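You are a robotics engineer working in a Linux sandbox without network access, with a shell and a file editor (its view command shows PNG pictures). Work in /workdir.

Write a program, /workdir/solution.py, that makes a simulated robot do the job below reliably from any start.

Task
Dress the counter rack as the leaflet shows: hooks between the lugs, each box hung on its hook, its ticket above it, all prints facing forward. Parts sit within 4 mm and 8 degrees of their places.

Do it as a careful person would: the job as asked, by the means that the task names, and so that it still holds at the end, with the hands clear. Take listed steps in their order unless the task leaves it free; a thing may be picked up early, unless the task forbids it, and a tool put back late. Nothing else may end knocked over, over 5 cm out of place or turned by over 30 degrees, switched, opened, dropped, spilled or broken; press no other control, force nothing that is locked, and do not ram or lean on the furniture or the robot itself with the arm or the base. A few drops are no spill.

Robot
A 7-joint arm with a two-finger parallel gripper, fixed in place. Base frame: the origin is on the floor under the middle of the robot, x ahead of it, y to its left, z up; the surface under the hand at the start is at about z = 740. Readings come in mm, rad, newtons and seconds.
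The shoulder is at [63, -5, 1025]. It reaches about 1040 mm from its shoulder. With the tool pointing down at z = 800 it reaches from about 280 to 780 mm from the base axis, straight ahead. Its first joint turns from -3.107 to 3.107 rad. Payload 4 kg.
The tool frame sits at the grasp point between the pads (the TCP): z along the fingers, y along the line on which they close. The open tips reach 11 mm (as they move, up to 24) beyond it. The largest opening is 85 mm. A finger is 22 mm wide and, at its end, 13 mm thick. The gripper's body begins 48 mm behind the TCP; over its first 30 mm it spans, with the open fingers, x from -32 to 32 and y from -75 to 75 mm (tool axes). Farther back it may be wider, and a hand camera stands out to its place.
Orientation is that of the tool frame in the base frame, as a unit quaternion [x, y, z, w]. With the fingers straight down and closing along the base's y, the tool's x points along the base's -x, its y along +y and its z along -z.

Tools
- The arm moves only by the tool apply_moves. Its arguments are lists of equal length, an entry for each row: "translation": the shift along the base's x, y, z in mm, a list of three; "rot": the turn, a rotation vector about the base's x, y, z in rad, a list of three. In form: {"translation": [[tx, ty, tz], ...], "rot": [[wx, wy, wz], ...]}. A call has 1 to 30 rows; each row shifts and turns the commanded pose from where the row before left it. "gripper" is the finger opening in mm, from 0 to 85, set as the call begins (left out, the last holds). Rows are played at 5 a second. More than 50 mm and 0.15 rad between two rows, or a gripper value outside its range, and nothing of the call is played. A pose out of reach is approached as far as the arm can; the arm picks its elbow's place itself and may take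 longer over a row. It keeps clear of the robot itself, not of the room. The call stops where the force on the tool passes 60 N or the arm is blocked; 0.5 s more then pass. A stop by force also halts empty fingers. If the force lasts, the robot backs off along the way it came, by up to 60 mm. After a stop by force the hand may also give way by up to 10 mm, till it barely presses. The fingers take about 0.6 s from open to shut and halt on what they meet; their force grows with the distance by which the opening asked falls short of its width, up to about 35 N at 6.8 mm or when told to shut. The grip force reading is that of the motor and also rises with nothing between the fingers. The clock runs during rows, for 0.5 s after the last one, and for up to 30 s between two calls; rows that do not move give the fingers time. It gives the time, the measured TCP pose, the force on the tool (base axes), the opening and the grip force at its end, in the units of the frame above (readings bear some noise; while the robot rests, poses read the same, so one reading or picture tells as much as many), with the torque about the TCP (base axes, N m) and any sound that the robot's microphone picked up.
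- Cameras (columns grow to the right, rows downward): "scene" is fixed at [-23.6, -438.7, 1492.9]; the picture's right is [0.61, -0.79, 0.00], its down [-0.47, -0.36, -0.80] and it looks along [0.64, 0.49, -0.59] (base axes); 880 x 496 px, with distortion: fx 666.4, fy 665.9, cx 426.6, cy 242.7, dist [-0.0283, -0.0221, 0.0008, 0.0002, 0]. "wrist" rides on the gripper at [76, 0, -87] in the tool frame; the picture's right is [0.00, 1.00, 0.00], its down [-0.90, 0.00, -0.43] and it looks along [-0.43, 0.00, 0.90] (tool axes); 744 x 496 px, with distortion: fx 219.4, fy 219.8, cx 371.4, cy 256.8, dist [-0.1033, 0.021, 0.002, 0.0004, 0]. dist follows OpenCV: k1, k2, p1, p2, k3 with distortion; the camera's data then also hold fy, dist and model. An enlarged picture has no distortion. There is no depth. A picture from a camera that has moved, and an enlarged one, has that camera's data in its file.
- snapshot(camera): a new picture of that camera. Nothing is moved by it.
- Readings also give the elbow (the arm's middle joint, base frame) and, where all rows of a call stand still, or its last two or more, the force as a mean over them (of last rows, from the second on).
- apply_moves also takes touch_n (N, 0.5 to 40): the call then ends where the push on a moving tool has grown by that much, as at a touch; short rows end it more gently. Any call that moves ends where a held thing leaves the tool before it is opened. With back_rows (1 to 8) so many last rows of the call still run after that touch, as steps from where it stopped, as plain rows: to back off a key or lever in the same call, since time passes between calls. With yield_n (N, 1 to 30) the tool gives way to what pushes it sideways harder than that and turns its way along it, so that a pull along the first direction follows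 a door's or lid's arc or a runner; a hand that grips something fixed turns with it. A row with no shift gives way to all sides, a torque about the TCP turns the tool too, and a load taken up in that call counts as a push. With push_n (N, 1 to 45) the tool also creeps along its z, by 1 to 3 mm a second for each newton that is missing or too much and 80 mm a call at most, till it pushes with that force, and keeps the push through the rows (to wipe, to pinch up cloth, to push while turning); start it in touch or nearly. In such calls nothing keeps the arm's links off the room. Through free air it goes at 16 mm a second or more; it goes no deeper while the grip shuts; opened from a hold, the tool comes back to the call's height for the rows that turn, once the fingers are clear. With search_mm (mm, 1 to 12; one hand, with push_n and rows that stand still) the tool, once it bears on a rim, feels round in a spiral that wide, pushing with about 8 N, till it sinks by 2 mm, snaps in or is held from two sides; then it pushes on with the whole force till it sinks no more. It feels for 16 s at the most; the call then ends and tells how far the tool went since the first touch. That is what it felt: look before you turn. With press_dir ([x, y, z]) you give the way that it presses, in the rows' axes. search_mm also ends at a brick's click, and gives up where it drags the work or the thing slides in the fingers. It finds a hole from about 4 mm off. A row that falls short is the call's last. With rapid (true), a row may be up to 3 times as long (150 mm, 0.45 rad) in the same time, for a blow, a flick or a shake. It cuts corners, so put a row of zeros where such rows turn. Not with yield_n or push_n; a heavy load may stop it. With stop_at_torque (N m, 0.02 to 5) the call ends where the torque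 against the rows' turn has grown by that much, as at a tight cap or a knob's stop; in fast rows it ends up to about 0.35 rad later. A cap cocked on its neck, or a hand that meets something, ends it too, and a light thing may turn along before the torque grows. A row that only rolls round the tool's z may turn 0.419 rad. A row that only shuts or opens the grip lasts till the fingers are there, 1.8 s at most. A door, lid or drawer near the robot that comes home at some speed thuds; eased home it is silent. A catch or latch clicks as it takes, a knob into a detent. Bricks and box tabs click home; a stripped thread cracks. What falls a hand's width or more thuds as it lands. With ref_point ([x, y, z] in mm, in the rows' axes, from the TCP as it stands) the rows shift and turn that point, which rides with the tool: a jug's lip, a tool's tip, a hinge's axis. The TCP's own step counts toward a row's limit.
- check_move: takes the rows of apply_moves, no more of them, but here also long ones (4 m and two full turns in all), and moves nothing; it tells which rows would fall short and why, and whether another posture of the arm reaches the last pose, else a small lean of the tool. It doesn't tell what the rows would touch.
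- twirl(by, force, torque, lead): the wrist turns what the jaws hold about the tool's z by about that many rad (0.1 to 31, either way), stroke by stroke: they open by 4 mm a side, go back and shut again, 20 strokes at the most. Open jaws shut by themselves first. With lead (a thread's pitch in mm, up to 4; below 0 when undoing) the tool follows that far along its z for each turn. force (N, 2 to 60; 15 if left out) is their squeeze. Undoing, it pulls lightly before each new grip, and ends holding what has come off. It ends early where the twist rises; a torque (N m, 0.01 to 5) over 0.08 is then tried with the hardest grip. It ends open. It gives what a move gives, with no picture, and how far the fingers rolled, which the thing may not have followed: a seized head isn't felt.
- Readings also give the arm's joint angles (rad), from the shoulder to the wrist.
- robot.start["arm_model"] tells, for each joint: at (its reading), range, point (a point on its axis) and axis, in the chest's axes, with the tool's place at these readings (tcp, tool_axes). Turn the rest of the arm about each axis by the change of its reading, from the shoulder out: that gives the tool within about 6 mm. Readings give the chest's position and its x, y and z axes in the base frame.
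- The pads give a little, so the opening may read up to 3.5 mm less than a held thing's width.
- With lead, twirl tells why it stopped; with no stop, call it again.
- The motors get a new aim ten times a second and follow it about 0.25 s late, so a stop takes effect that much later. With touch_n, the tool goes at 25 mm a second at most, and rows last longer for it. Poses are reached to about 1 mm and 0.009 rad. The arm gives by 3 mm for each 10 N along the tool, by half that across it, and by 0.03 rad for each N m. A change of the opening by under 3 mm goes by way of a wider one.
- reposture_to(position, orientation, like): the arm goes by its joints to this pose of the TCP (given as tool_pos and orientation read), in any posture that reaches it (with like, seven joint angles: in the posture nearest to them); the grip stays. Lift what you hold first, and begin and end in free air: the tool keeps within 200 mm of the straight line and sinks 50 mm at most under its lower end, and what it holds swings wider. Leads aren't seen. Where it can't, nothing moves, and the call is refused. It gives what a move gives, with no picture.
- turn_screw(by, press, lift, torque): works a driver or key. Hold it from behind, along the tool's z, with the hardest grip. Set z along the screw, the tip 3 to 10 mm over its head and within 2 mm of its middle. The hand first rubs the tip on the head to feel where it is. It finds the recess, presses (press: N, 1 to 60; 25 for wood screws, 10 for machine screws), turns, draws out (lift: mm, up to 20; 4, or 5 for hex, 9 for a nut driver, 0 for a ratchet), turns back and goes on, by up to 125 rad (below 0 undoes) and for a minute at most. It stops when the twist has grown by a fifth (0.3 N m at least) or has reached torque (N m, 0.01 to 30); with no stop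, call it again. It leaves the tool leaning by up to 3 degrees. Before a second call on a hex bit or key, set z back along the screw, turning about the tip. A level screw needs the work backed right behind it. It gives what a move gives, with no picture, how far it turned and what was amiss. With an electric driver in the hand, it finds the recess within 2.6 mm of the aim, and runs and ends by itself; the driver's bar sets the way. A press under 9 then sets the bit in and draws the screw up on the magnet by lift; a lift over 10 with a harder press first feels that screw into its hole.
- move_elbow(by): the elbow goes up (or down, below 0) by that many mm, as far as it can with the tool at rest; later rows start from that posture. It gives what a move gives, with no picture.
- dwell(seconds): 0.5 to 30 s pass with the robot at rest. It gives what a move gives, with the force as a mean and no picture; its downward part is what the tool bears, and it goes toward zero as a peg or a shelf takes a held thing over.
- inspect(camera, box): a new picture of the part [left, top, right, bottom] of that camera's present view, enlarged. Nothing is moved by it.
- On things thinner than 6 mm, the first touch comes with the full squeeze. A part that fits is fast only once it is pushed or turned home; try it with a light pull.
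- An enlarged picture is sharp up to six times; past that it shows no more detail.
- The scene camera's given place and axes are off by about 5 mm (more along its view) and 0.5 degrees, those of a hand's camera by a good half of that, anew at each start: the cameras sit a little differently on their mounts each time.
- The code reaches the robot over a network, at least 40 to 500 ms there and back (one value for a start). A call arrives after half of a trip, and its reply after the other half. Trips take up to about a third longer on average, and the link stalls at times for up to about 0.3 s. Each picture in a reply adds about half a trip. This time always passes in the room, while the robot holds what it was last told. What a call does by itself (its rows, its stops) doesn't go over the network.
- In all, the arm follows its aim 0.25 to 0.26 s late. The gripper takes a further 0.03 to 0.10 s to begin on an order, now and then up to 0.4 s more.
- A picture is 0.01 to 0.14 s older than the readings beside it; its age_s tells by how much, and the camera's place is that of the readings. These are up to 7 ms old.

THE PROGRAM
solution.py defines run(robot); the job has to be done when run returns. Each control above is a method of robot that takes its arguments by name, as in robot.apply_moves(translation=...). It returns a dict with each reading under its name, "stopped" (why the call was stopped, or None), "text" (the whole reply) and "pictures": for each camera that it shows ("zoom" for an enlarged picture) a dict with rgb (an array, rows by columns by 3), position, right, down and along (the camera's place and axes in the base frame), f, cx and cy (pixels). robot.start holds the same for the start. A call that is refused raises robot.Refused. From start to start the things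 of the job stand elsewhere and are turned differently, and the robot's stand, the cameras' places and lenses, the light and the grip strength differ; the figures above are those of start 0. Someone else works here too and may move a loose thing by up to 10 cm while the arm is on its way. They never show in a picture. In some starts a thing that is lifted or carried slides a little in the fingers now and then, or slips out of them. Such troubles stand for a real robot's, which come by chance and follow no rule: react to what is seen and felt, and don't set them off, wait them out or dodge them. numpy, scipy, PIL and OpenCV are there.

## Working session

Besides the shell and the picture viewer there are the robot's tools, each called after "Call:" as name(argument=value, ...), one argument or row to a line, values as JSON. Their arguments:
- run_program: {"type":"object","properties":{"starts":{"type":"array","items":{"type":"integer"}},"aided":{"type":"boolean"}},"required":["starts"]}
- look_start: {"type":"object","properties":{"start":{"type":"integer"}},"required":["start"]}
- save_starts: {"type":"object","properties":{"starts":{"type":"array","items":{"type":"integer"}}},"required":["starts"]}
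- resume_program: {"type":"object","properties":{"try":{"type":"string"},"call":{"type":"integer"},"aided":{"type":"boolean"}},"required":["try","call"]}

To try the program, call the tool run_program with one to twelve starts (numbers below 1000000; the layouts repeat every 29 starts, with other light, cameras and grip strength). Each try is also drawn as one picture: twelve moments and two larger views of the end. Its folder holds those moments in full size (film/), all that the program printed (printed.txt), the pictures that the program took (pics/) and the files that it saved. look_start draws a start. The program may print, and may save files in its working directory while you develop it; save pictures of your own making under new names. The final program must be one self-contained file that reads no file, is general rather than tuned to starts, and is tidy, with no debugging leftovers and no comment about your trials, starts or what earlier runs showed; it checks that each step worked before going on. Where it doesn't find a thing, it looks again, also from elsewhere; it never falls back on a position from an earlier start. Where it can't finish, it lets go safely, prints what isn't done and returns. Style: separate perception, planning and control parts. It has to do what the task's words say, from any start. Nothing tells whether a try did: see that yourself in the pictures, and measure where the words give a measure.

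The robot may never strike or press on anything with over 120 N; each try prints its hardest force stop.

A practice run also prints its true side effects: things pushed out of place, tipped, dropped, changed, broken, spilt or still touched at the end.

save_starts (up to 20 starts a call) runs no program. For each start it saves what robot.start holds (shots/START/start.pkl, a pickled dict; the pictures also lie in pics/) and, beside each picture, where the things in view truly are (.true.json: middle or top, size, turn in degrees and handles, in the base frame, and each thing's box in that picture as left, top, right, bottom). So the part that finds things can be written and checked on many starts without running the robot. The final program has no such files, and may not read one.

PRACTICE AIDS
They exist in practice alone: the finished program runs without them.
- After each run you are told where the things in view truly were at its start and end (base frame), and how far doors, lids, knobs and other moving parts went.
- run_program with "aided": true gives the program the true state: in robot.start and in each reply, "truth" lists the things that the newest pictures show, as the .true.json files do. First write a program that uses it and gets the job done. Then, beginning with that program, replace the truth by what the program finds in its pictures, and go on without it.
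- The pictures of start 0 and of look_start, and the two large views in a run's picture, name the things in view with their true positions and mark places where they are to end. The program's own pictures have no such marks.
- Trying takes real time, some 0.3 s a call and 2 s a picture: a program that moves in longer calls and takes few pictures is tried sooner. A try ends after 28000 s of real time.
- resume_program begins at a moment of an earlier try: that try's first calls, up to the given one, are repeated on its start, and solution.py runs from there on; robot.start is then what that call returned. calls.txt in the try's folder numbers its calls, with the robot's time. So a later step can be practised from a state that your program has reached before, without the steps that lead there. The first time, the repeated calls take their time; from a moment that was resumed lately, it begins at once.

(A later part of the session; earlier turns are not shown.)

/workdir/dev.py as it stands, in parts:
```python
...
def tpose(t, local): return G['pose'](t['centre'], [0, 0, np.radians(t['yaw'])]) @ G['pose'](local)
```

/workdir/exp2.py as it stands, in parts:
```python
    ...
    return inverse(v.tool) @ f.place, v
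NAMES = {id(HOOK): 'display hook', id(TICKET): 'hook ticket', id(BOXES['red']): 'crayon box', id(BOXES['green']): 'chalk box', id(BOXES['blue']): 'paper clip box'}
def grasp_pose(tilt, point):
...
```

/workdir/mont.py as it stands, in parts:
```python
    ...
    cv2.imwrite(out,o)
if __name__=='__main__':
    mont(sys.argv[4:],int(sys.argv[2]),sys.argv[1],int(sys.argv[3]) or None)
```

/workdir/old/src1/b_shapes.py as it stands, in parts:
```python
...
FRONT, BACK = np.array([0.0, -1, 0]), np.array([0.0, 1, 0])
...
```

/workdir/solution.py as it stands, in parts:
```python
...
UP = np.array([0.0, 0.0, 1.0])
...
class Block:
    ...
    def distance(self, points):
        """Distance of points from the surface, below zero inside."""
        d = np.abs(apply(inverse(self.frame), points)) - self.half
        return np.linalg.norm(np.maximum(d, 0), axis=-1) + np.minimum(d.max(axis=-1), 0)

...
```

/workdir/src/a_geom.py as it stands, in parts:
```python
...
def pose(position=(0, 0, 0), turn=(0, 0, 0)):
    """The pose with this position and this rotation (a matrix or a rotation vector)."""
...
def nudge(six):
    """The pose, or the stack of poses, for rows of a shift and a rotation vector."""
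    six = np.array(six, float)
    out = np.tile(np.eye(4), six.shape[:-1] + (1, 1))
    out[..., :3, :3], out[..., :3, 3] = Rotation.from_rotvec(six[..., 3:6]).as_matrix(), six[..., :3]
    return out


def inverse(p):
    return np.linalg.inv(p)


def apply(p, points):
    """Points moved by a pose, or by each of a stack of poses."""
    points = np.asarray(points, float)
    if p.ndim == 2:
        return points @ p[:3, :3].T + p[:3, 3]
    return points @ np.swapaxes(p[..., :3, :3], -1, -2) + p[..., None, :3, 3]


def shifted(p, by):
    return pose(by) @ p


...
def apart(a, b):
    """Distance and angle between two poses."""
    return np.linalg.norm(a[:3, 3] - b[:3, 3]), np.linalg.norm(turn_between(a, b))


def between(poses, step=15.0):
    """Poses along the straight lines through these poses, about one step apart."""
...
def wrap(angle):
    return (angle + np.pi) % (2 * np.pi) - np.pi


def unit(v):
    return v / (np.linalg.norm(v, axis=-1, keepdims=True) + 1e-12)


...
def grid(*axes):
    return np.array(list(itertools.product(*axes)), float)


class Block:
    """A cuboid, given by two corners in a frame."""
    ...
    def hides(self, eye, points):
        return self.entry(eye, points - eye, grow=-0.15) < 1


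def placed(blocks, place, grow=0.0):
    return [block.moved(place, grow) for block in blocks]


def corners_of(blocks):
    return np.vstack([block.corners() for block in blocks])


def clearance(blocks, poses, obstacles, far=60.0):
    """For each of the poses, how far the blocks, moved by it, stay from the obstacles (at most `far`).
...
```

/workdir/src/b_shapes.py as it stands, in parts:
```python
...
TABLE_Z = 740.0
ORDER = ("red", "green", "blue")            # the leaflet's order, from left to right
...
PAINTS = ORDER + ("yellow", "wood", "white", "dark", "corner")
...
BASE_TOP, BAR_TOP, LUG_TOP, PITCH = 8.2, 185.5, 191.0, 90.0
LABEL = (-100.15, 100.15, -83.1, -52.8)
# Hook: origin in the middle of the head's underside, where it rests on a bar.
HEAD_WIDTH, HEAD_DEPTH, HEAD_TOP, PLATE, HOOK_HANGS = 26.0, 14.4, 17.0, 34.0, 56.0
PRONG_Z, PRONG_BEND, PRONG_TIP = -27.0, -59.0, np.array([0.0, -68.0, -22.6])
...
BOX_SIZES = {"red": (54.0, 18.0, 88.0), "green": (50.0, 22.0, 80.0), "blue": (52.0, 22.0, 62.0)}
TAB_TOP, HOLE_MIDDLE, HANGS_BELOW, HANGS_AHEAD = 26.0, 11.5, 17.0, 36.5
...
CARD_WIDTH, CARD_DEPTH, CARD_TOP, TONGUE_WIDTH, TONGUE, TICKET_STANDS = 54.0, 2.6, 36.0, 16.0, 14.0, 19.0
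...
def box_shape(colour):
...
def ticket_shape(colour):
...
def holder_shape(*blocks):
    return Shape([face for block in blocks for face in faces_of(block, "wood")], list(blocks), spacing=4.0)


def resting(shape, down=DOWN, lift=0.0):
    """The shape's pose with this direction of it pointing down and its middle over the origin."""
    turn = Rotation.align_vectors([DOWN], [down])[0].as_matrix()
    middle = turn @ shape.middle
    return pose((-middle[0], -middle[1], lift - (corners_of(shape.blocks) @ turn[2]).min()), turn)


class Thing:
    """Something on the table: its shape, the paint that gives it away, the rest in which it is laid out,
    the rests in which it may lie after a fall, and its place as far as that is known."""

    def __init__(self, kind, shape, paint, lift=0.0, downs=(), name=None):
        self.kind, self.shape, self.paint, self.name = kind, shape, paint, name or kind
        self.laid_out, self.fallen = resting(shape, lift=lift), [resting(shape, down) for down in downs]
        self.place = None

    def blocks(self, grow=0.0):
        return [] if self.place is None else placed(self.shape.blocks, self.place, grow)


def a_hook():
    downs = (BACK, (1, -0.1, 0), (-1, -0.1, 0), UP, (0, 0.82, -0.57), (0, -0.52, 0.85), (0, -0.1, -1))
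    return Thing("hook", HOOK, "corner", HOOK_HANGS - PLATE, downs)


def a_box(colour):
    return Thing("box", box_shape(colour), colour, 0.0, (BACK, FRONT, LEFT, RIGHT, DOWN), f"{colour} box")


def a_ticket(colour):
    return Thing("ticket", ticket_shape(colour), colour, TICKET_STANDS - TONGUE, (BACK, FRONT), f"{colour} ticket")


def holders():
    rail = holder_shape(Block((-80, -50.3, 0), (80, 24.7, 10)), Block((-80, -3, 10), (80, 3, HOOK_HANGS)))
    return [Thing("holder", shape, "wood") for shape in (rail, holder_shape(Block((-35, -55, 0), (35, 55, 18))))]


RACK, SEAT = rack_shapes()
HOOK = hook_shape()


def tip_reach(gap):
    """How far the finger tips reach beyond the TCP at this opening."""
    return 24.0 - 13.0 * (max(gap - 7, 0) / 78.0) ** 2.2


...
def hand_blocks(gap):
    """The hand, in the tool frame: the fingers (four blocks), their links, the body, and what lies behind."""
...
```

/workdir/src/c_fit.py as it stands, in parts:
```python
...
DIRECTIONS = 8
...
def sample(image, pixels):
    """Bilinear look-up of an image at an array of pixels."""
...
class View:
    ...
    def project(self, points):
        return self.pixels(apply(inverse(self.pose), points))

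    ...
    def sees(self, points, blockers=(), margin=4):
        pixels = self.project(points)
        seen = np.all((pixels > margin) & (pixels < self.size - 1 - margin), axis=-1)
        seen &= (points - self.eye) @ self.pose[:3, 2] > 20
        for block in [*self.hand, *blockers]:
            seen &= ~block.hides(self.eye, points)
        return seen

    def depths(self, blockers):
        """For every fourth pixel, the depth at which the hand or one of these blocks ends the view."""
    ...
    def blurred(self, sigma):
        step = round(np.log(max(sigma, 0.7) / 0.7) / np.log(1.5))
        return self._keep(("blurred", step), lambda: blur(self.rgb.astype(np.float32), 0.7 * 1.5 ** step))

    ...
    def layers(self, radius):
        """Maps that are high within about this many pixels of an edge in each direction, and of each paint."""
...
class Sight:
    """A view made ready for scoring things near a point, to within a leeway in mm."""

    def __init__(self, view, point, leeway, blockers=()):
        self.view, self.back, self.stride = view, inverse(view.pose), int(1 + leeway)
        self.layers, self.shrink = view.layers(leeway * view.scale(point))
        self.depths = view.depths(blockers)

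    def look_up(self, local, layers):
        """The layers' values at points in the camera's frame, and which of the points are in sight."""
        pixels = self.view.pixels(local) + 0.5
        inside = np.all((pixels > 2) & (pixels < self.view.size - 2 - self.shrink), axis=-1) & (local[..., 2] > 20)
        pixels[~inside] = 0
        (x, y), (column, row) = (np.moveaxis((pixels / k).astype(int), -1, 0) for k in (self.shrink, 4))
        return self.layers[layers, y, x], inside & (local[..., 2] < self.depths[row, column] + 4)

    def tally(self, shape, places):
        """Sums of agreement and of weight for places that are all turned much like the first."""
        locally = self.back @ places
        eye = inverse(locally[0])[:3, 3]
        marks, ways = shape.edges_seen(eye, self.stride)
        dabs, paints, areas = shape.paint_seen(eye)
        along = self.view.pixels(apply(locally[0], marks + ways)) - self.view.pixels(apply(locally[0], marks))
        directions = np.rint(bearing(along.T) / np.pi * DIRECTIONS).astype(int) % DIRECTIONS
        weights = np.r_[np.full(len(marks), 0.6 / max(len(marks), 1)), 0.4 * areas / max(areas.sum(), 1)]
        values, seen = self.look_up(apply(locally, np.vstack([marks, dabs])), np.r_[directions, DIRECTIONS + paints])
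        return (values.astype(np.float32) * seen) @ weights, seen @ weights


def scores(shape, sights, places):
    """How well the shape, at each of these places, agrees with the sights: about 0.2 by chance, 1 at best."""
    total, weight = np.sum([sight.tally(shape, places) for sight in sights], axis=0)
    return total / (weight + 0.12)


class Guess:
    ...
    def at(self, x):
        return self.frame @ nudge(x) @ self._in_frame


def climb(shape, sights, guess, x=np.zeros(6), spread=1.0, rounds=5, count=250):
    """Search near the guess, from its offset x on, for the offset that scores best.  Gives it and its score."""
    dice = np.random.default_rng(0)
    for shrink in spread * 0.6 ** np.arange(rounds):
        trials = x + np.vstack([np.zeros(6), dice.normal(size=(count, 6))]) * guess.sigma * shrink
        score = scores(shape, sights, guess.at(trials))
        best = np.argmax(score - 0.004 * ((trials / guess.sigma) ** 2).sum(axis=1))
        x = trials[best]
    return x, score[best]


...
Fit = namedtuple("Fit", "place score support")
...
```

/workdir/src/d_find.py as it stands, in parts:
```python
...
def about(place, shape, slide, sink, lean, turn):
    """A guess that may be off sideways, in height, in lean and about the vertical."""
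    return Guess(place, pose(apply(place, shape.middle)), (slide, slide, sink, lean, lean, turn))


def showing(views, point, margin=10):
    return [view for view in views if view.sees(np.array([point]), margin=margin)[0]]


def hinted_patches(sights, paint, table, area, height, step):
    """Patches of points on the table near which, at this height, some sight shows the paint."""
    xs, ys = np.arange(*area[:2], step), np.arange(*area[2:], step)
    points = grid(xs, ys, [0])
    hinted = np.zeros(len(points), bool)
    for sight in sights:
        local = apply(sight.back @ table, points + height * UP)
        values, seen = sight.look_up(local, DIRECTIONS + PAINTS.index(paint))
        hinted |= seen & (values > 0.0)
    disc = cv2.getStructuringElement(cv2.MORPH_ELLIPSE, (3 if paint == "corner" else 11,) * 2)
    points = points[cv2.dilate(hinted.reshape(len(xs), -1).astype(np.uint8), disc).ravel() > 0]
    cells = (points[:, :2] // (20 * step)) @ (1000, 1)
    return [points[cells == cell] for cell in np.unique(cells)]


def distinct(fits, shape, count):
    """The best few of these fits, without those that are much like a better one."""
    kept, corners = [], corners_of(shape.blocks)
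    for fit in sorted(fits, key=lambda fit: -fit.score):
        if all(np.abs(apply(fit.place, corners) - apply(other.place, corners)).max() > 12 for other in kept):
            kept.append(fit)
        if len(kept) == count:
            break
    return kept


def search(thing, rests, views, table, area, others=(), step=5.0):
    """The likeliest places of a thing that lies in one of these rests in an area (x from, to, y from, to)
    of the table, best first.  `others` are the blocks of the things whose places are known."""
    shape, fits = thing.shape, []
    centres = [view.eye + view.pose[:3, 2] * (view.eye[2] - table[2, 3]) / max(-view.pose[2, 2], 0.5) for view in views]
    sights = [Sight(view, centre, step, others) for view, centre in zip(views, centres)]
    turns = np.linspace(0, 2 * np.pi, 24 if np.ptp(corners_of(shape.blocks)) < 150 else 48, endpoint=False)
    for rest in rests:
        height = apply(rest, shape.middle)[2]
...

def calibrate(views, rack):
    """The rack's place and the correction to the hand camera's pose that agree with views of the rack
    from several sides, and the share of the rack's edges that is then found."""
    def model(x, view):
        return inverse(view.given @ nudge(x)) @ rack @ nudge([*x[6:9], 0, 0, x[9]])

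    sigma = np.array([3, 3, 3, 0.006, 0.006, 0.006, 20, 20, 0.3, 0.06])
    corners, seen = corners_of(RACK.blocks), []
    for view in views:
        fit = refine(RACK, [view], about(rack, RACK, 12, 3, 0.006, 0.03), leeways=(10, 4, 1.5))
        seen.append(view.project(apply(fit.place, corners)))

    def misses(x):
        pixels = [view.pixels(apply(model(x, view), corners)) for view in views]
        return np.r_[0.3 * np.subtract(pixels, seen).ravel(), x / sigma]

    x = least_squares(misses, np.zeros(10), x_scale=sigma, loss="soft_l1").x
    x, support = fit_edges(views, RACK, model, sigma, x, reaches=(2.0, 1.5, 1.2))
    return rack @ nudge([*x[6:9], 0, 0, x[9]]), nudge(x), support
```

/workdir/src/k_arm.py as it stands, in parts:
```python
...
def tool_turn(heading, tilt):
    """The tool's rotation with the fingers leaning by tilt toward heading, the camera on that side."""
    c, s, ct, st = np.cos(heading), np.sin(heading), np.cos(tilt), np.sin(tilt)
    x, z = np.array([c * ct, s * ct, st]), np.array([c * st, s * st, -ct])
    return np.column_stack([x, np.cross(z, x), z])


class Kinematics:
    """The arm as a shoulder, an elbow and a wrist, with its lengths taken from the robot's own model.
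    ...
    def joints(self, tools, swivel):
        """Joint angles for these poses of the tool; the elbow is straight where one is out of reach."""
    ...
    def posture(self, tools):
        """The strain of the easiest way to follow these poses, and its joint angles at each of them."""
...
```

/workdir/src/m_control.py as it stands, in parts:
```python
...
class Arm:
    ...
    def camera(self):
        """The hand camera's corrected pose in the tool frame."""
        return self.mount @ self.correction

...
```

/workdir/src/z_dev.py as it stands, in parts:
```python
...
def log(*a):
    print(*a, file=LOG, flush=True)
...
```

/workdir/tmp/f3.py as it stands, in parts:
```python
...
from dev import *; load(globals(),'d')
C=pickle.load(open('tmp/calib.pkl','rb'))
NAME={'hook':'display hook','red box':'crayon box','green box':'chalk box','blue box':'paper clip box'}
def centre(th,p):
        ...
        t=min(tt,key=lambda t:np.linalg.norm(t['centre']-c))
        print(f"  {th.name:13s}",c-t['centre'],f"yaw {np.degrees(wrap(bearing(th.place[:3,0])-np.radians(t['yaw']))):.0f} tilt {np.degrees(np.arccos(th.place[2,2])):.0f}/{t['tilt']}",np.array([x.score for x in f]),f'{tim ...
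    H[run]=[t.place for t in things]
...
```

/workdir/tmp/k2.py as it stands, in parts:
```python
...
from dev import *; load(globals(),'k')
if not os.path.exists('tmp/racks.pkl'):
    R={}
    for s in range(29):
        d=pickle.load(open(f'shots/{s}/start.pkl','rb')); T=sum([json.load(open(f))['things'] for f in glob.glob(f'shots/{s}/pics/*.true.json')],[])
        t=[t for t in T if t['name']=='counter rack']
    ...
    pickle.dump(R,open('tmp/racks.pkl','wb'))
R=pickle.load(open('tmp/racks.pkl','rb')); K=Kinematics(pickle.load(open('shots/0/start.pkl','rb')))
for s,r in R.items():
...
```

View /workdir/tmp/n.jpg

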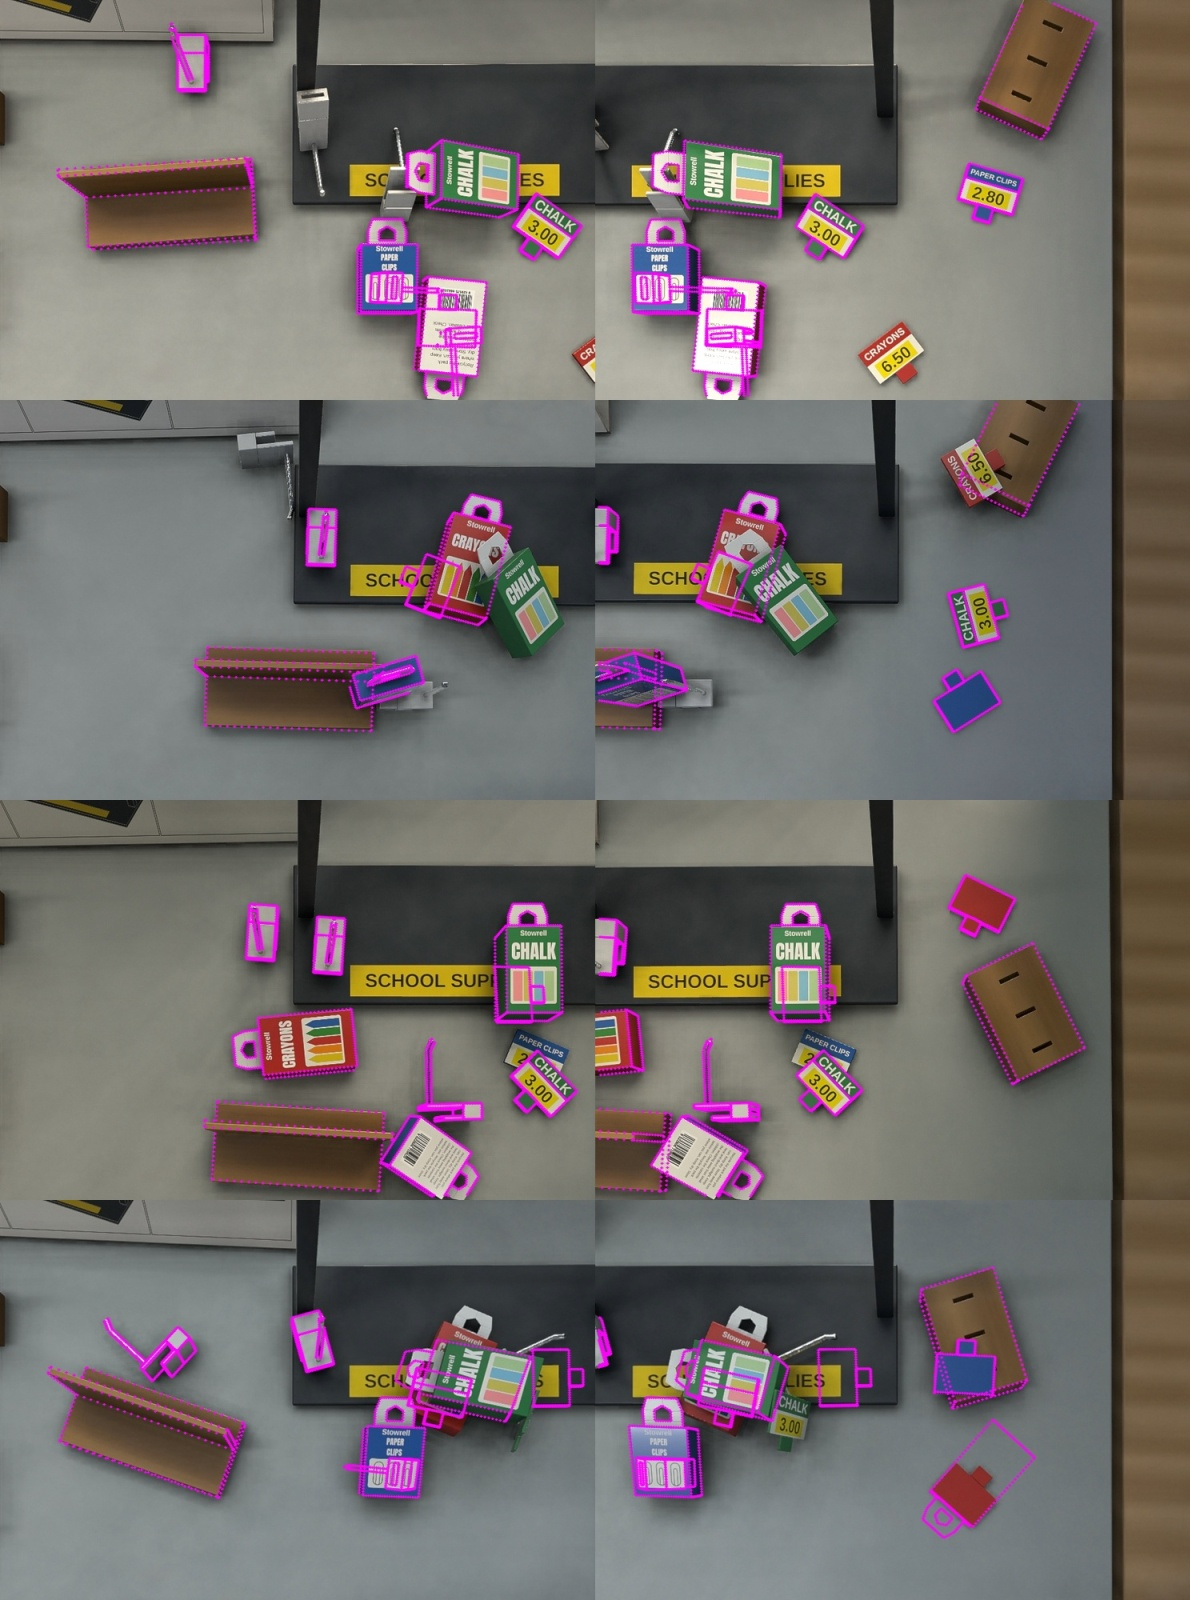

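```bash
cd /workdir && python3 - <<'E'
s=open('src/c_fit.py').read()
s=s.replace('''    """A view made ready for scoring things near a point, to within a leeway in mm."""

    def __init__(self, view, point, leeway, blockers=()):''','''    """A view made ready for scoring things near a point, to within a leeway in mm.  Blockers hide what lies
    behind them; the parts of the picture that show `taken` blocks count for nothing else."""

    def __init__(self, view, point, leeway, blockers=(), taken=()):''')
s=s.replace('''        self.depths = view.depths(blockers)
''','''        self.depths = view.depths(blockers)
        if taken:
            self.depths[np.isfinite(view.depths(taken))] = 0
''')
s=s.replace('''        """The layers' values at points in the camera's frame, and which of the points are in sight."""''',
'''        """The layers' values at points in the camera's frame; which are in the picture, and which in sight."""''')
s=s.replace("return self.layers[layers, y, x], inside & (local[..., 2] < self.depths[row, column] + 4)","return self.layers[layers, y, x], inside, inside & (local[..., 2] < self.depths[row, column] + 4)")
s=s.replace('''"""Sums of agreement and of weight for places that are all turned much like the first."""''','''"""Sums of agreement, of weight seen and of weight hidden, for places turned much like the first."""''')
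s=s.replace('''        values, seen = self.look_up(apply(locally, np.vstack([marks, dabs])), np.r_[directions, DIRECTIONS + paints])
        return (values.astype(np.float32) * seen) @ weights, seen @ weights''','''        values, inside, seen = self.look_up(apply(locally, np.vstack([marks, dabs])),
                                            np.r_[directions, DIRECTIONS + paints])
        return (values.astype(np.float32) * seen) @ weights, seen @ weights, (inside & ~seen) @ weights''')
s=s.replace('''def scores(shape, sights, places):
    """How well the shape, at each of these places, agrees with the sights: about 0.2 by chance, 1 at best."""
    total, weight = np.sum([sight.tally(shape, places) for sight in sights], axis=0)
    return total / (weight + 0.12)''','''def scores(shape, sights, places, doubt=0.0):
    """How well the shape, at each of these places, agrees with the sights: about 0.2 by chance, 1 at best.
    With doubt, that share of what is hidden counts against the place."""
    total, seen, hidden = np.sum([sight.tally(shape, places) for sight in sights], axis=0)
    return total / (seen + doubt * hidden + 0.12)''')
s=s.replace("rounds=5, count=250):","rounds=5, count=250, doubt=0.0):").replace("score = scores(shape, sights, guess.at(trials))","score = scores(shape, sights, guess.at(trials), doubt)")
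open('src/c_fit.py','w').write(s)

s=open('src/d_find.py').read()
a=s.index("def hinted_patches"); b=s.index("def distinct")
s=s[:a]+'''def hinted_patches(sights, paint, points, height, step):
    """Patches of a grid of points near which, at this height above them, some sight shows the paint."""
    hinted = np.zeros(points.shape[:2], np.uint8)
    for sight in sights:
        values, _, seen = sight.look_up(apply(sight.back, points + height * UP), DIRECTIONS + PAINTS.index(paint))
        hinted |= seen & (values > 0.0)
    disc = cv2.getStructuringElement(cv2.MORPH_ELLIPSE, (3 if paint == "corner" else 11,) * 2)
    points = points[cv2.dilate(hinted, disc) > 0]
    cells = (points[:, :2] // (24 * step)) @ (1000, 1)
    return [points[cells == cell] for cell in np.unique(cells)]


def ground(table, area, step, blocks):
    """A grid of points in an area (x from, to, y from, to) of the table, or on top of the low blocks there."""
    xs, ys = np.arange(area[0], area[1] + 1, step), np.arange(area[2], area[3] + 1, step)
    points = apply(table, grid(xs, ys, [0]))
    for block in blocks:
        top = block.corners()[:, 2].max()
        if top < table[2, 3] + 20:
            over = np.all(np.abs(apply(inverse(block.frame), points)[:, :2]) < block.half[:2], axis=1)
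            points[over, 2] = top
    return points.reshape(len(xs), len(ys), 3)


'''+s[b:]
a=s.index("def search("); b=s.index("def calibrate")
s=s[:a]+'''def search(thing, rests, views, points, others=(), taken=(), step=5.0):
    """The likeliest places, best first, of a thing in one of these rests over a grid of points.
    `others` are the blocks of all known things, and `taken` those of the ones that bear nothing."""
    shape, loose, fits = thing.shape, rests is thing.fallen, []
    floor = points[..., 2].min()
    centres = [view.eye + view.pose[:3, 2] * (view.eye[2] - floor) / max(-view.pose[2, 2], 0.5) for view in views]
    sights = [Sight(view, centre, step, others, taken) for view, centre in zip(views, centres)]
    turns = np.linspace(0, 2 * np.pi, 24 if np.ptp(corners_of(shape.blocks)) < 150 else 48, endpoint=False)
    for rest in rests:
        height = apply(rest, shape.middle)[2]
        for patch in hinted_patches(sights, thing.paint, points, height, step):
            near = [sight for sight in sights if sight.view.sees(patch[::7] + height * UP).any()]
            places = nudge(np.hstack([patch, 0 * patch]))
            for turn in turns if near else ():
                turned = places @ pose(turn=turn * UP) @ rest
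                score = scores(shape, near, turned, doubt=0.3)
                fits += [Fit(turned[i], score[i], 0) for i in np.argsort(-score)[:3]]
    for count, leeway in ((40 if loose else 12, 0.6 * step), (10 if loose else 4, 0.3 * step)):
        sights, rough, fits = [Sight(v, c, leeway, others, taken) for v, c in zip(views, centres)], fits, []
        for fit in distinct(rough, shape, count):
            sink, lean = (2 * leeway, 0.06 * leeway) if loose else (0.3, 0.015)
            guess = about(fit.place, shape, leeway, sink, lean, 0.04 * leeway)
            near = [sight for sight in sights if showing([sight.view], guess.frame[:3, 3], -30)]
            if near:
                x, score = climb(shape, near, guess, count=200, doubt=0.3)
                sunk = floor - apply(guess.at(x), shape.blocks[0].corners())[:, 2].min()
                if sunk < 5 and clearance(shape.blocks[:1], guess.at(x)[None], others)[0] > -4:
                    fits.append(Fit(guess.at(x), score, 0))
    return distinct(fits, shape, 4)


def print_ahead(box, place, views, blockers=()):
    """Above 0 if a box at this place has its print on the right side, below 0 if not; 0 if neither broad side
    shows.  The printed side has the box's colour near its top, and the other side is white."""
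    (w, d, h), votes = box.shape.blocks[0].half, []
    for view, side in itertools.product(views, (-1, 1)):
        points = apply(place, grid(np.linspace(-0.85, 0.85, 12) * w, [side * d], np.linspace(-0.7, -0.1, 12) * h))
        facing = side * place[:3, 1] @ unit(view.eye - points.mean(axis=0))
        points = points[view.sees(points, blockers)]
        if facing > 0.25 and len(points) > 40:
            colours = sample(view.blurred(0.7), view.project(points)) / view.grey
            own = colours[:, ORDER.index(box.paint)]
            tint = np.percentile(1 - colours.min(axis=1) / np.maximum(own, 1e-3), 60)
            votes.append(-side * facing * np.clip((tint - 0.22) / 0.15, -1, 1))
    return sum(votes)


'''+s[b:]
open('src/d_find.py','w').write(s)

s=open('src/b_shapes.py').read()
a=s.index("class Thing:"); b=s.index("def holders")
s=s[:a]+'''class Thing:
    """Something on the table.  Its paint gives it away; `laid_out` is its rest at the start, `fallen` are the
    rests in which it may lie, and `halfway` those in which it may be set down to be gripped anew."""

    def __init__(self, kind, shape, paint, name=None, lift=0.0, fallen=(), halfway=()):
        self.kind, self.shape, self.paint, self.name = kind, shape, paint, name or kind
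        self.laid_out = [resting(shape, lift=lift)]
        self.fallen, self.halfway = ([resting(shape, down) for down in downs] for downs in (fallen, halfway))
        self.place = self.last_seen = self.seat = None
        self.done, self.tries = False, 0

    def blocks(self):
        return [] if self.place is None else placed(self.shape.blocks, self.place)

    def middle(self):
        return apply(self.place, self.shape.middle)

    def lose(self):
        self.place, self.last_seen, self.done = None, self.last_seen if self.place is None else self.place, False


def a_hook(name):
    standing = (0, -0.1, -1)
    fallen = (BACK, (1, -0.1, 0), (-1, -0.1, 0), UP, (0, 0.82, -0.57), (0, -0.52, 0.85), standing)
    return Thing("hook", HOOK, "corner", name, HOOK_HANGS - PLATE, fallen, (standing, BACK))


def a_box(colour):
    return Thing("box", box_shape(colour), colour, f"{colour} box", 0.0, (BACK, FRONT, LEFT, RIGHT, DOWN), (DOWN, BACK))


def a_ticket(colour):
    leaning_back = ((0, 0.4, -1), (0, 0.4, 1))
    return Thing("ticket", ticket_shape(colour), colour, f"{colour} ticket", TICKET_STANDS - TONGUE,
                 (BACK, FRONT), leaning_back)


'''+s[b:]
s=s.replace('''    return [Thing("holder", shape, "wood") for shape in (rail, holder_shape(Block((-35, -55, 0), (35, 55, 18))))]''',
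'''    slab = holder_shape(Block((-35, -55, 0), (35, 55, 18)))
    return [Thing("holder", rail, "wood", "hook holder"), Thing("holder", slab, "wood", "ticket holder")]''')
s=s.replace("LABEL = (-100.15, 100.15, -83.1, -52.8)\n","LABEL = (-100.15, 100.15, -83.1, -52.8)\nFREE_TABLE = (-440, 365, -290, 270)         # the part of the table around the rack: x from, to, y from, to\n")
open('src/b_shapes.py','w').write(s)
E
cat > src/e_scene.py <<'E'


# ======================================================================================
# What is known of the table, and where the parts belong
# ======================================================================================

class Scene:
    def __init__(self):
        self.rack = None
        self.hooks = [a_hook(f"{side} hook") for side in ("left", "middle", "right")]
        self.boxes, self.tickets = [a_box(colour) for colour in ORDER], [a_ticket(colour) for colour in ORDER]
        self.holders = holders()
        self.parts = self.hooks + self.boxes + self.tickets
        self.things = self.boxes + self.holders + self.tickets + self.hooks
        for index, part in enumerate(self.parts):
            part.seat = index % 3

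    def blocks(self, *but):
        """The blocks of the rack and of all known things but these."""
        rack = [] if self.rack is None else placed(RACK.blocks, self.rack)
        return rack + [block for thing in self.things if thing not in but for block in thing.blocks()]

    def taken(self, *but):
        """The blocks of the known parts but these."""
        return [block for part in self.parts if part not in but for block in part.blocks()]

    def obstacles(self, *but):
        """Those blocks, and the table with what else stands on and around it: the leaflet, the things at
        its left end, the next table and the wall."""
        if self.rack is None:
            return [Block((-2000, -2000, 0), (2000, 2000, TABLE_Z + 270))]
        left, right, front, back = FREE_TABLE
        room = [Block((-1500, front - 100, -200), (1500, back + 100, 0)),
                Block((-1200, 0, 0), (-125, 200, 285), pose((0, 58, 0), (-0.3, 0, 0))),
                Block((-1200, front, 0), (left - 10, back, 150)), Block((right + 20, front, 0), (1200, back, 40)),
                Block((-1500, back, 0), (1500, back + 100, 1200))]
        return self.blocks(*but) + placed(room, self.rack)

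    def seat(self, index):
        return self.rack @ pose(((index - 1) * PITCH, 0, BAR_TOP))

    def goal(self, part):
        """Where the leaflet has this part."""
        below = PRONG_Z - HANGS_BELOW
        offset = {"hook": (0, 0, 0), "box": (0, -HANGS_AHEAD, below), "ticket": (0, 0, HEAD_TOP)}[part.kind]
        return self.seat(part.seat) @ pose(offset)

    def way_in(self, part):
        """The places through which a part passes onto the rack."""
        if part.kind == "hook":
            return [self.goal(part) @ pose(height * UP) for height in (PLATE + 10, PLATE / 2, 0)]
        hook = self.hooks[part.seat].place
        if part.kind == "ticket":
            return [hook @ pose((0, 0, HEAD_TOP + height)) for height in (TONGUE + 10, 0)]
        ahead = PRONG_TIP[1] - 15
        prong = [(0, ahead, PRONG_TIP[2]), PRONG_TIP, (0, PRONG_BEND + 2, PRONG_Z), (0, -HANGS_AHEAD, PRONG_Z)]
        places = [pose(apply(hook, point) + HOLE_MIDDLE * DOWN, self.rack[:3, :3]) for point in prong]
        return places + [shifted(places[-1], (HANGS_BELOW - HOLE_MIDDLE) * DOWN)]

    def way_out(self, part):
        """The places through which a part came to where it is; it leaves through them backwards."""
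        if part.kind == "box" and self.hooks[part.seat].done and apart(part.place, self.goal(part))[0] < 35:
            way = [pose(place[:3, 3], part.place[:3, :3]) for place in self.way_in(part)[:3]]
            return way + [shifted(part.place, 5 * UP), part.place]
        hung = part.kind != "box" and part.place[2, 2] > 0.9
        lift = 15 if not hung else PLATE + 10 if part.kind == "hook" else TONGUE + 10
        return [shifted(part.place, lift * UP), part.place]

    def misfit(self, part):
        """How far a part is from its place, as a share of what the task allows."""
        corners = corners_of(part.shape.blocks)
        middle, goal = (corners.min(axis=0) + corners.max(axis=0)) / 2, self.goal(part)
        return max(np.linalg.norm(apply(part.place, middle) - apply(goal, middle)) / 4.0,
                   apart(part.place, goal)[1] / np.radians(8))
E
cat > src/l_plan.py <<'E'


# ======================================================================================
# Planning: grips, routes and viewpoints
# ======================================================================================

STAND_OFF = 70.0            # the open hand comes and goes along its own axis by this much
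CRUISE = 125.0              # loose things reach no higher above the table
OPENINGS = (16.0, 8.0)      # the fingers open by the first of these for which there is room

# Poses of the tool in a thing's frame that are all turned alike, each with what speaks against it.
Grips = namedtuple("Grips", "tools width costs")
# One move of a part: the grip (the tool in its frame) and, unless it goes onto the rack, its way to a rest.
Transfer = namedtuple("Transfer", "tool width rest")


class Trouble(Exception):
    """A step could not be planned, or did not go as planned."""


def hand_room(gap, tools, obstacles):
    """How much room the hand has at these poses; all of it but the fingers is to keep a margin."""
    blocks = hand_blocks(round(gap))
    return clearance(blocks[:4] + placed(blocks[4:], np.eye(4), grow=3.0), tools, obstacles, far=10.0)


def approach_room(gap, tools, obstacles):
    """How much room the open hand has on its way to each of these poses."""
    ways = tools[:, None] @ nudge(grid([0], [0], np.linspace(0, -STAND_OFF, 4), [0], [0], [0]))
    return hand_room(gap, ways.reshape(-1, 4, 4), obstacles).reshape(-1, 4).min(axis=1)


def grips_across(shape, held, axis, point, bites, asides, favourite, cost=0.0):
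    """Grips that close on a block along the thing's x or y axis, from all around that axis.  The finger tips
    reach beyond the point by the bites.  Wide contact is best, and a lean near the favourite one."""
    width, flat = 2 * held.half[axis], [1 - axis, 2]
    outline = held.corners()[Block.SIGNS[:, axis] > 0][[0, 1, 3, 2]][:, flat].astype(np.float32)
    pad = np.array([(-11, 0, 0), (11, 0, 0), (11, 0, -36), (-11, 0, -36)]) + tip_reach(width) * UP
    shifts = grid(asides, [0], np.subtract(bites, tip_reach(width)), [0], [0], [0])
    for lean, side in itertools.product(np.arange(-15, 17) * np.pi / 16, (1, -1)):
        tools = pose(point, tool_turn((1 - axis) * np.pi / 2 + (side < 0) * np.pi, side * lean)) @ nudge(shifts)
        areas = np.array([cv2.intersectConvexConvex(outline, p[:, flat].astype(np.float32))[0]
                          for p in apply(tools, pad)])
        good = (areas > 0.04 * held.half[flat].prod() * 4 ** (held.half.min() > 2)) & (areas > 3)
        good &= approach_room(width + OPENINGS[1], tools, shape.blocks) > 2
        good &= clearance(hand_blocks(round(width))[4:], tools, shape.blocks) > 2
        if good.any():
            costs = cost + 0.5 * abs(lean - favourite) + 0.5 * np.log(600 / areas[good]) + 0.02 * np.abs(shifts[good, 0])
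            yield Grips(tools[good], width, costs + 0.1 * (side * lean < 0))


@functools.lru_cache(maxsize=None)
def grips_on(kind, shape):
    first, lean = shape.blocks[0], np.pi / 8
    if kind == "hook":
        clip = Block((-HEAD_WIDTH / 2, -HEAD_DEPTH / 2, -18), (HEAD_WIDTH / 2, HEAD_DEPTH / 2, HEAD_TOP))
        return [*grips_across(shape, clip, 1, (0, 0, 0), np.arange(-2, 15, 2), (-5, 0, 5), 0.0),
                *grips_across(shape, first, 0, shape.middle, np.arange(-4, 9), (-9, -6, -3, 0, 3, 6, 9), lean, 0.3)]
    if kind == "box":
        return [*grips_across(shape, first, 0, (0, 0, -22), np.arange(-4, 11, 2), (-4, 0, 4), lean),
                *grips_across(shape, first, 1, (0, 0, -25), np.arange(-4, 11, 4), (0,), 0.0, 0.5)]
    return list(grips_across(shape, first, 0, (0, 0, 20), np.arange(-12, 11.5, 0.5), (-6, 0, 6), lean))


class Planner:
    def __init__(self, kinematics, scene):
        self.kinematics, self.scene = kinematics, scene

    def efforts(self, grips, places, obstacles):
        """For each of these grips, how hard it is to hold a thing through the places, with the open hand
        coming or going at the last one; infinite where that cannot be done."""
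        out, usual = np.full(len(grips.tools), np.inf), grips.tools[grips.costs.argmin()]
        tools = [places[0] @ usual, places[-1] @ usual]
        strain = self.kinematics.posture(tools + [tools[1] @ pose(STAND_OFF * DOWN)])[0]
        if np.isfinite(strain) and tools[1][2, 2] < 0.25:
            held = np.array(places)[:, None] @ grips.tools
            room = hand_room(grips.width, held.reshape(-1, 4, 4), obstacles).reshape(len(places), -1).min(axis=0)
            for extra, opening in enumerate(OPENINGS):
                untried = np.flatnonzero((room > 0.25) & np.isinf(out))
                if len(untried):
                    free = untried[approach_room(grips.width + opening, held[-1, untried], obstacles) > 1.0]
                    out[free] = strain + 0.4 * extra + 0.05 * np.maximum(2 - room[free], 0)
        return out

    def usable(self, families, places, obstacles):
        """The grips that serve at these places, with the effort there added to their costs."""
        for grips in families:
            costs = grips.costs + self.efforts(grips, places, obstacles)
            if np.isfinite(costs).any():
                yield Grips(grips.tools[np.isfinite(costs)], grips.width, costs[np.isfinite(costs)])

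    def opening(self, width, tool, obstacles):
        room = [approach_room(width + opening, tool[None], obstacles)[0] for opening in OPENINGS]
        return width + (OPENINGS[0] if room[0] > min(1.0, room[1] - 0.1) else OPENINGS[1])

    def free_spots(self, part, count=3):
        """Points on the table, far from everything else and handy for the arm."""
        scene = self.scene
        points = apply(scene.rack, grid(np.arange(-380, 310, 20), np.arange(-220, 1, 20), [0]))
        post = [Block((-1, -1, 2), (1, 1, 60))]
        room = clearance(post, nudge(np.hstack([points, 0 * points])), scene.obstacles(part)[:-5], far=140.0)
        reach = np.linalg.norm((points - self.kinematics.shoulder)[:, :2], axis=1)
        worth, spots = room - 0.25 * np.abs(reach - 480), []
        for _ in range(count):
            spots.append(points[worth.argmax()])
            worth[np.linalg.norm(points - spots[-1], axis=1) < 90] = -np.inf
        return spots

    def rests(self, part, rests):
        """Ways down to these rests, in free spots and turned all around."""
        others = self.scene.blocks(part)
        for spot, rest, turn in itertools.product(self.free_spots(part), rests, np.arange(8) * np.pi / 4):
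            place = pose(spot, turn * UP) @ rest
            if clearance(part.shape.blocks, place[None], others)[0] > 15:
                yield [shifted(place, 15 * UP), place]

    def can_leave(self, part, place, tool, width):
        load = hand_blocks(round(width)) + placed(part.shape.blocks, inverse(tool))
        return bool(self.escapes(place @ tool, load, self.scene.obstacles(part)))

    def best_grip(self, part, families, *hovers):
        """The cheapest of these grips with which the part gets into free air from each of these places."""
        for grips in sorted(families, key=lambda grips: grips.costs.min()):
            tool = grips.tools[grips.costs.argmin()]
            if all(self.can_leave(part, hover, tool, grips.width) for hover in hovers):
                return grips.costs.min(), tool, grips.width
        return np.inf, None, None

    def transfer(self, part):
        """The next move of a part: onto the rack, or else to a rest from which it can go there."""
        obstacles, way_out, way_in = self.scene.obstacles(part), self.scene.way_out(part), self.scene.way_in(part)
        families = grips_on(part.kind, part.shape)
        picks = list(self.usable(families, way_out, obstacles))
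        cost, tool, width = self.best_grip(part, self.usable(picks, way_in, obstacles), way_out[0], way_in[0])
        if cost < 4:
            return Transfer(tool, width, None)
        best, puts = (cost, Transfer(tool, width, None)), list(self.usable(families, way_in, obstacles))
        for way in self.rests(part, part.halfway):
            cost, tool, width = self.best_grip(part, self.usable(picks, way, obstacles), way_out[0], way[0])
            if cost < best[0] and part.kind != "ticket":
                cost += min((grips.costs.min() for grips in self.usable(puts, way, obstacles)), default=5.0)
            if cost + 1 < best[0]:
                best = (cost + 1, Transfer(tool, width, way))
        if np.isinf(best[0]):
            raise Trouble(f"no grip takes the {part.name} from where it lies")
        return best[1]

    def put_down(self, part, tool, width):
        """A way to set a held part down in a free spot."""
        grips, obstacles = Grips(tool[None], width, np.zeros(1)), self.scene.obstacles(part)
        ways = list(self.rests(part, part.halfway + part.fallen))
        efforts = [self.efforts(grips, [way[0], shifted(way[1], 2 * UP)], obstacles)[0] - (way[1] @ tool)[2, 2] ** 2
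                   for way in ways]
        if not np.isfinite(efforts).any():
            raise Trouble(f"there is no room to set the {part.name} down")
        return ways[int(np.argmin(efforts))]

    def free_air(self, obstacles):
        return obstacles + [Block((-2000, -2000, 0), (2000, 2000, TABLE_Z + CRUISE))]

    def escapes(self, tool, load, obstacles, margin=20.0):
        """Short straight ways from a pose into free air, as lists of poses, shortest first."""
        home = unit((self.kinematics.shoulder - tool[:3, 3]) * (1, 1, 0))
        asides = [0 * UP, -50 * tool[:3, 2], *(110 * pose(turn=a * UP)[:3, :3] @ home for a in (0, 0.8, -0.8))]
        least, found = min(clearance(load, tool[None], obstacles)[0] - 0.5, 6.0), []
        for aside, slope in itertools.product(asides, (0.0, 0.6)):
            corner = shifted(tool, aside)
            if clearance(load, between([tool, corner]), obstacles).min() < least:
                continue
            tops = np.array([shifted(corner, height * (UP + slope * home)) for height in np.arange(0, 271, 15.0)])
            passable = np.minimum.accumulate(clearance(load, tops, obstacles)) >= least
            free = np.flatnonzero(passable & (clearance(load, tops, self.free_air(obstacles)) > margin))
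            for index in free[:7:3]:
                way = [tool] + [corner] * bool(aside.any()) + [tops[index]] * bool(index)
                if np.isfinite(self.kinematics.posture(way)[0]) or len(way) == 1:
                    found.append((1.5 * np.linalg.norm(aside) + 15 * index * (1 + slope), way))
            if len(found) >= 6:
                break
        return sorted(found, key=lambda item: item[0])

    def route(self, tool, joints, goals, load, obstacles):
        """How the hand and its load get to the first of the goals, in a posture that lets the others follow:
        the poses of a straight way out, the joint angles to swing to, and the poses of a straight way in."""
        kinematics, free_air, arrivals = self.kinematics, self.free_air(obstacles), []
        for length, way in self.escapes(goals[0], load, obstacles):
            strain, postures = kinematics.posture(way[::-1] + list(goals[1:]))
            if np.isfinite(strain):
                arrivals.append((length + 100 * strain, postures[0], way[::-1][1:]))
        pairs = itertools.product(self.escapes(tool, load, obstacles), arrivals)
        for (_, way_out), (_, end, way_in) in sorted(pairs, key=lambda pair: pair[0][0] + pair[1][0]):
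            before, after = kinematics.joints(np.array([tool, way_out[-1]]), joints[2])
            line = np.linspace(joints + wrap(after - before), end, 40)
            if clearance(load, kinematics.tools(line), free_air).min() > 15:
                return way_out[1:], end, way_in
        raise Trouble("no free route")

    def viewpoint(self, points, camera, heading, slant, distance, subject=None):
        """A pose of the tool from which its camera sees these points, from about this way and distance."""
        middle, obstacles = np.mean(points, axis=0), self.free_air(self.scene.obstacles())
        blockers, best = self.scene.blocks(subject), (np.inf, None)
        wishes = grid((0, 0.35, -0.35, 0.8, -0.8, 1.4, -1.4, 2.2, -2.2), (0, 0.2, -0.2, 0.4), (0, 60, -50, 130))
        wishes = sorted((0.8 * abs(a) + 1.5 * abs(b) + 0.003 * abs(c), a, b, c) for a, b, c in wishes)
        for cost, turned, lower, farther in wishes:
            if cost >= best[0]:
                break
            turn = tool_turn(heading + turned, slant + lower + 0.15)
            eye = middle - (distance + farther) * tool_turn(heading + turned, slant + lower)[:, 2]
            tool = pose(eye - turn @ camera[:3, 3], turn)
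            cost += self.kinematics.posture([tool])[0]
            if cost < best[0] and clearance(hand_blocks(85), tool[None], obstacles)[0] > 30:
                if subject is not None and blockers:
                    cost += 3 * np.any([block.hides(eye, points) for block in blockers], axis=0).mean()
                best = min(best, (cost, tool), key=lambda item: item[0])
        if best[1] is None:
            raise Trouble("no viewpoint within reach")
        return best[1]
E
cat > tmp/p1.py <<'E'
# grip families and planning on true layouts
import sys; sys.path.insert(0,'/workdir')
from dev import *; load(globals(),'l')
C=pickle.load(open('tmp/calib.pkl','rb')); K=Kinematics(pickle.load(open('shots/0/start.pkl','rb')))
NAME={'red box':'crayon box','green box':'chalk box','blue box':'paper clip box'}
def truth_scene(rack,T):
    S=Scene(); S.rack=rack
    def uniq(name):
        o=[]
        for t in T:
            if t['name']==name and all(np.linalg.norm(np.subtract(t['centre'],u['centre']))>10 for u in o): o.append(t)
        return o
    for b in S.boxes:
        t=uniq(NAME[b.name]); h=BOX_SIZES[b.paint][2]
        if t: b.place=tpose(t[0],(0,0,(h+26)/2-26))
    for h,t in zip(S.hooks,uniq('display hook')): h.place=tpose(t,(0,31.8,8.5))
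    for h,t in zip(S.tickets,uniq('hook ticket')): h.place=tpose(t,(0,0,-11))
    for t in uniq('hook holder'): S.holders[0].place=tpose(t,(0,12.8,-28))
    for t in uniq('ticket holder'): S.holders[1].place=tpose(t,(0,0,-9))
    return S
def describe(tool):
    x=abs(tool[0,1])>.5; z=tool[:3,2]
    lean=np.degrees(np.arctan2(z[1] if x else z[0],-z[2])); side=np.sign((np.cross(tool[:3,0],z))[0 if x else 1])*(-1 if x else 1)
    return f"{'xy'[1-int(x)]}{lean:+.0f}{'+' if side>0 else '-'}"
if __name__=='__main__':
  S=Scene()
  for p in (S.hooks[0],S.boxes[0],S.tickets[0]):
    t0=time.time(); F=grips_on(p.kind,p.shape); print(p.kind,len(F),sum(len(f.tools) for f in F),f'{time.time()-t0:.1f}s')
  R=pickle.load(open('tmp/racks.pkl','rb'))
  for s in eval(sys.argv[1]):
    T=sum([json.load(open(f))['things'] for f in glob.glob(f'shots/{s}/pics/*.true.json')],[])
    S=truth_scene(R[s],T); P=Planner(K,S); row=[]; t0=time.time()
    for p in S.parts:
        if p.place is not None:
            try:
                tr=P.transfer(p); row.append(describe(tr.tool)+('R' if tr.rest else ''))
                if len(sys.argv)>2: print(p.name,apply(tr.tool,(0,0,tip_reach(tr.width))))
            except Trouble as e: row.append('FAIL')
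        else: row.append('?')
        p.place=S.goal(p); p.done=True
    print(s,*row,f'{time.time()-t0:.0f}s',flush=True)
E
python3 tmp/p1.py "[0,21]" 1
```

```text
hook 102 5064 1.7s
box 88 1188 0.5s
ticket 64 7340 1.2s
left hook [  0.   0. -14.]
middle hook [  0.   0. -14.]
right hook [  0.   0. -14.]
red box [  0.     3.83 -31.24]
green box [  0.   0. -32.]
blue box [  0.     1.95 -31.81]
red ticket [0.   4.21 9.84]
green ticket [0.   4.21 9.84]
blue ticket [0.   4.21 9.84]
0 y+0+ y+0+ y+0- x+23+ x+0+R x+11+ x+23+ x+23+ x+23+ 19s
left hook [0.  0.  8.5]
middle hook [0.  0.  8.5]
right hook [0.   0.38 7.58]
red box [  0.     3.83 -31.24]
green box [  0.     3.83 -31.24]
blue box [  0.     3.83 -31.24]
red ticket [ 0.   10.54 15.02]
green ticket [ 0.    6.11 10.85]
blue ticket [ 0.    7.78 12.22]
21 x+34+ x+34+ x+23+ x+23+ x+23+ x+23+ x+34+ x+34+ x+45+ 12s
```

```bash
cd /workdir && python3 tmp/p1.py "range(1,29)" 2>&1 | tail -28
```

```text
1 y+0+ y+11+ y+23+ x+23+ x+23+ x+23+ x+23+ x+23+ x+23+ 15s
2 y+0+ y+0+ y+0+ x+11+ x+11+ x+11- x+23+ x+23+ x+23+ 14s
3 y+0+ y+0+ y+0+ x+11+ x+11+ x+23+ x+23+ x+23+ x+23+ 15s
4 y-34- y-23- y-11- x+11+ x+23+ x+23+ x+23+ x+23+ x+23+ 13s
5 y+0+ y+0+ y+0- x+23+ x+23+ x+23+ x+23+ x+23+ x+23+ 13s
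6 y+0+ y+0+ y+11+ x+23+ x+23+ x+11+ x+23+ x+23+ x+23+ 14s
7 y-11- y+0- y+0- x+11+ x+11+ x+11+ x+23+ x+23+ x+23+ 14s
8 y+0+ y+0+ y+11+ x+23+ x+23+ x+11+ FAIL x+11+ x+79+ 16s
9 y-11- y-11- y+0+ x+11+ x+23+ x+11+ x+23+ x+23+ x+11+ 17s
10 y+0+ y+0+ y+11+ x+23+ x+23+ x+11+ x+23+ x+23+ x+23+ 17s
11 y+0+ y+0+ y+0+ x+23+ x+23+ x+11+ x+23+ x+34+ x+23+ 17s
12 x+23+ x+23+ x+23+ x+23+ x+23+ x+23+ x+23+ x+23+ x+23+ 17s
13 y+0+ y+0+ y+0+ x+11+ x+11+ x+11+ x+23+ x+23+ x+23+ 20s
14 y-11- y+0+ y+0+ x+11+ x+23+ x+23+ x+23+ x+23+ x+23+ 23s
15 y+0+ y+0+ y+0+ x+23+ x+23+ x+23+ x+23+ x+23+ x+23+ 23s
16 y-11- y+0+ y+0+ x+11+ x+23+ x+11+ x+23+ x+23+ x+23+ 23s
17 y-23- y-11- y+0+ x+11+ x+23+ x+23+ x+23+ x+23+ x+23+ 22s
18 y+0+ y+0+ y+11+ x+23+ x+11+ x+11+ x+23+ x+23+ x+23+ 24s
19 y+0+ y+0+ y+0+ x+23+ x+11+ x+11+ x+23+ x+23+ x+23+ 18s
20 y+0+ y+0+ y+0+ x+23+ x+11+ x+23+ x+23+ x+23+ x+23+ 14s
21 x+34+ x+34+ x+23+ x+23+ x+23+ x+23+ x+34+ x+34+ x+45+ 15s
22 y-23- y-11- y-11- x+11+ x+23+ x+23+ x+23+ x+23+ x+23+ 17s
23 y-11- y+0+ y+0+ x+23+ x+23+ x+11+ x+23+ x+23+ x+23+ 16s
24 y-23- y-11- y+0+ x+11+ x+11+ x+11+ x+23+ x+23+ x+23+ 16s
25 y+0+ y+0+ y+11+ x+11+ x+23+ x+11+ x+23+ x+23+ x+23+ 14s
26 y+0+ y+0+ y+0+ x+11+ x+11- x+23+ x+23+ x+23+ x+23+ 16s
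27 x+23+ x+23+ x+23+ x+23+ x+23+ x+11+ x+23+ x+23+ x+23+ 15s
28 y+0+ y+0+ y+11+ x+23+ x+23+ x+11+ x+23+ x+23+ x+23+ 15s
```

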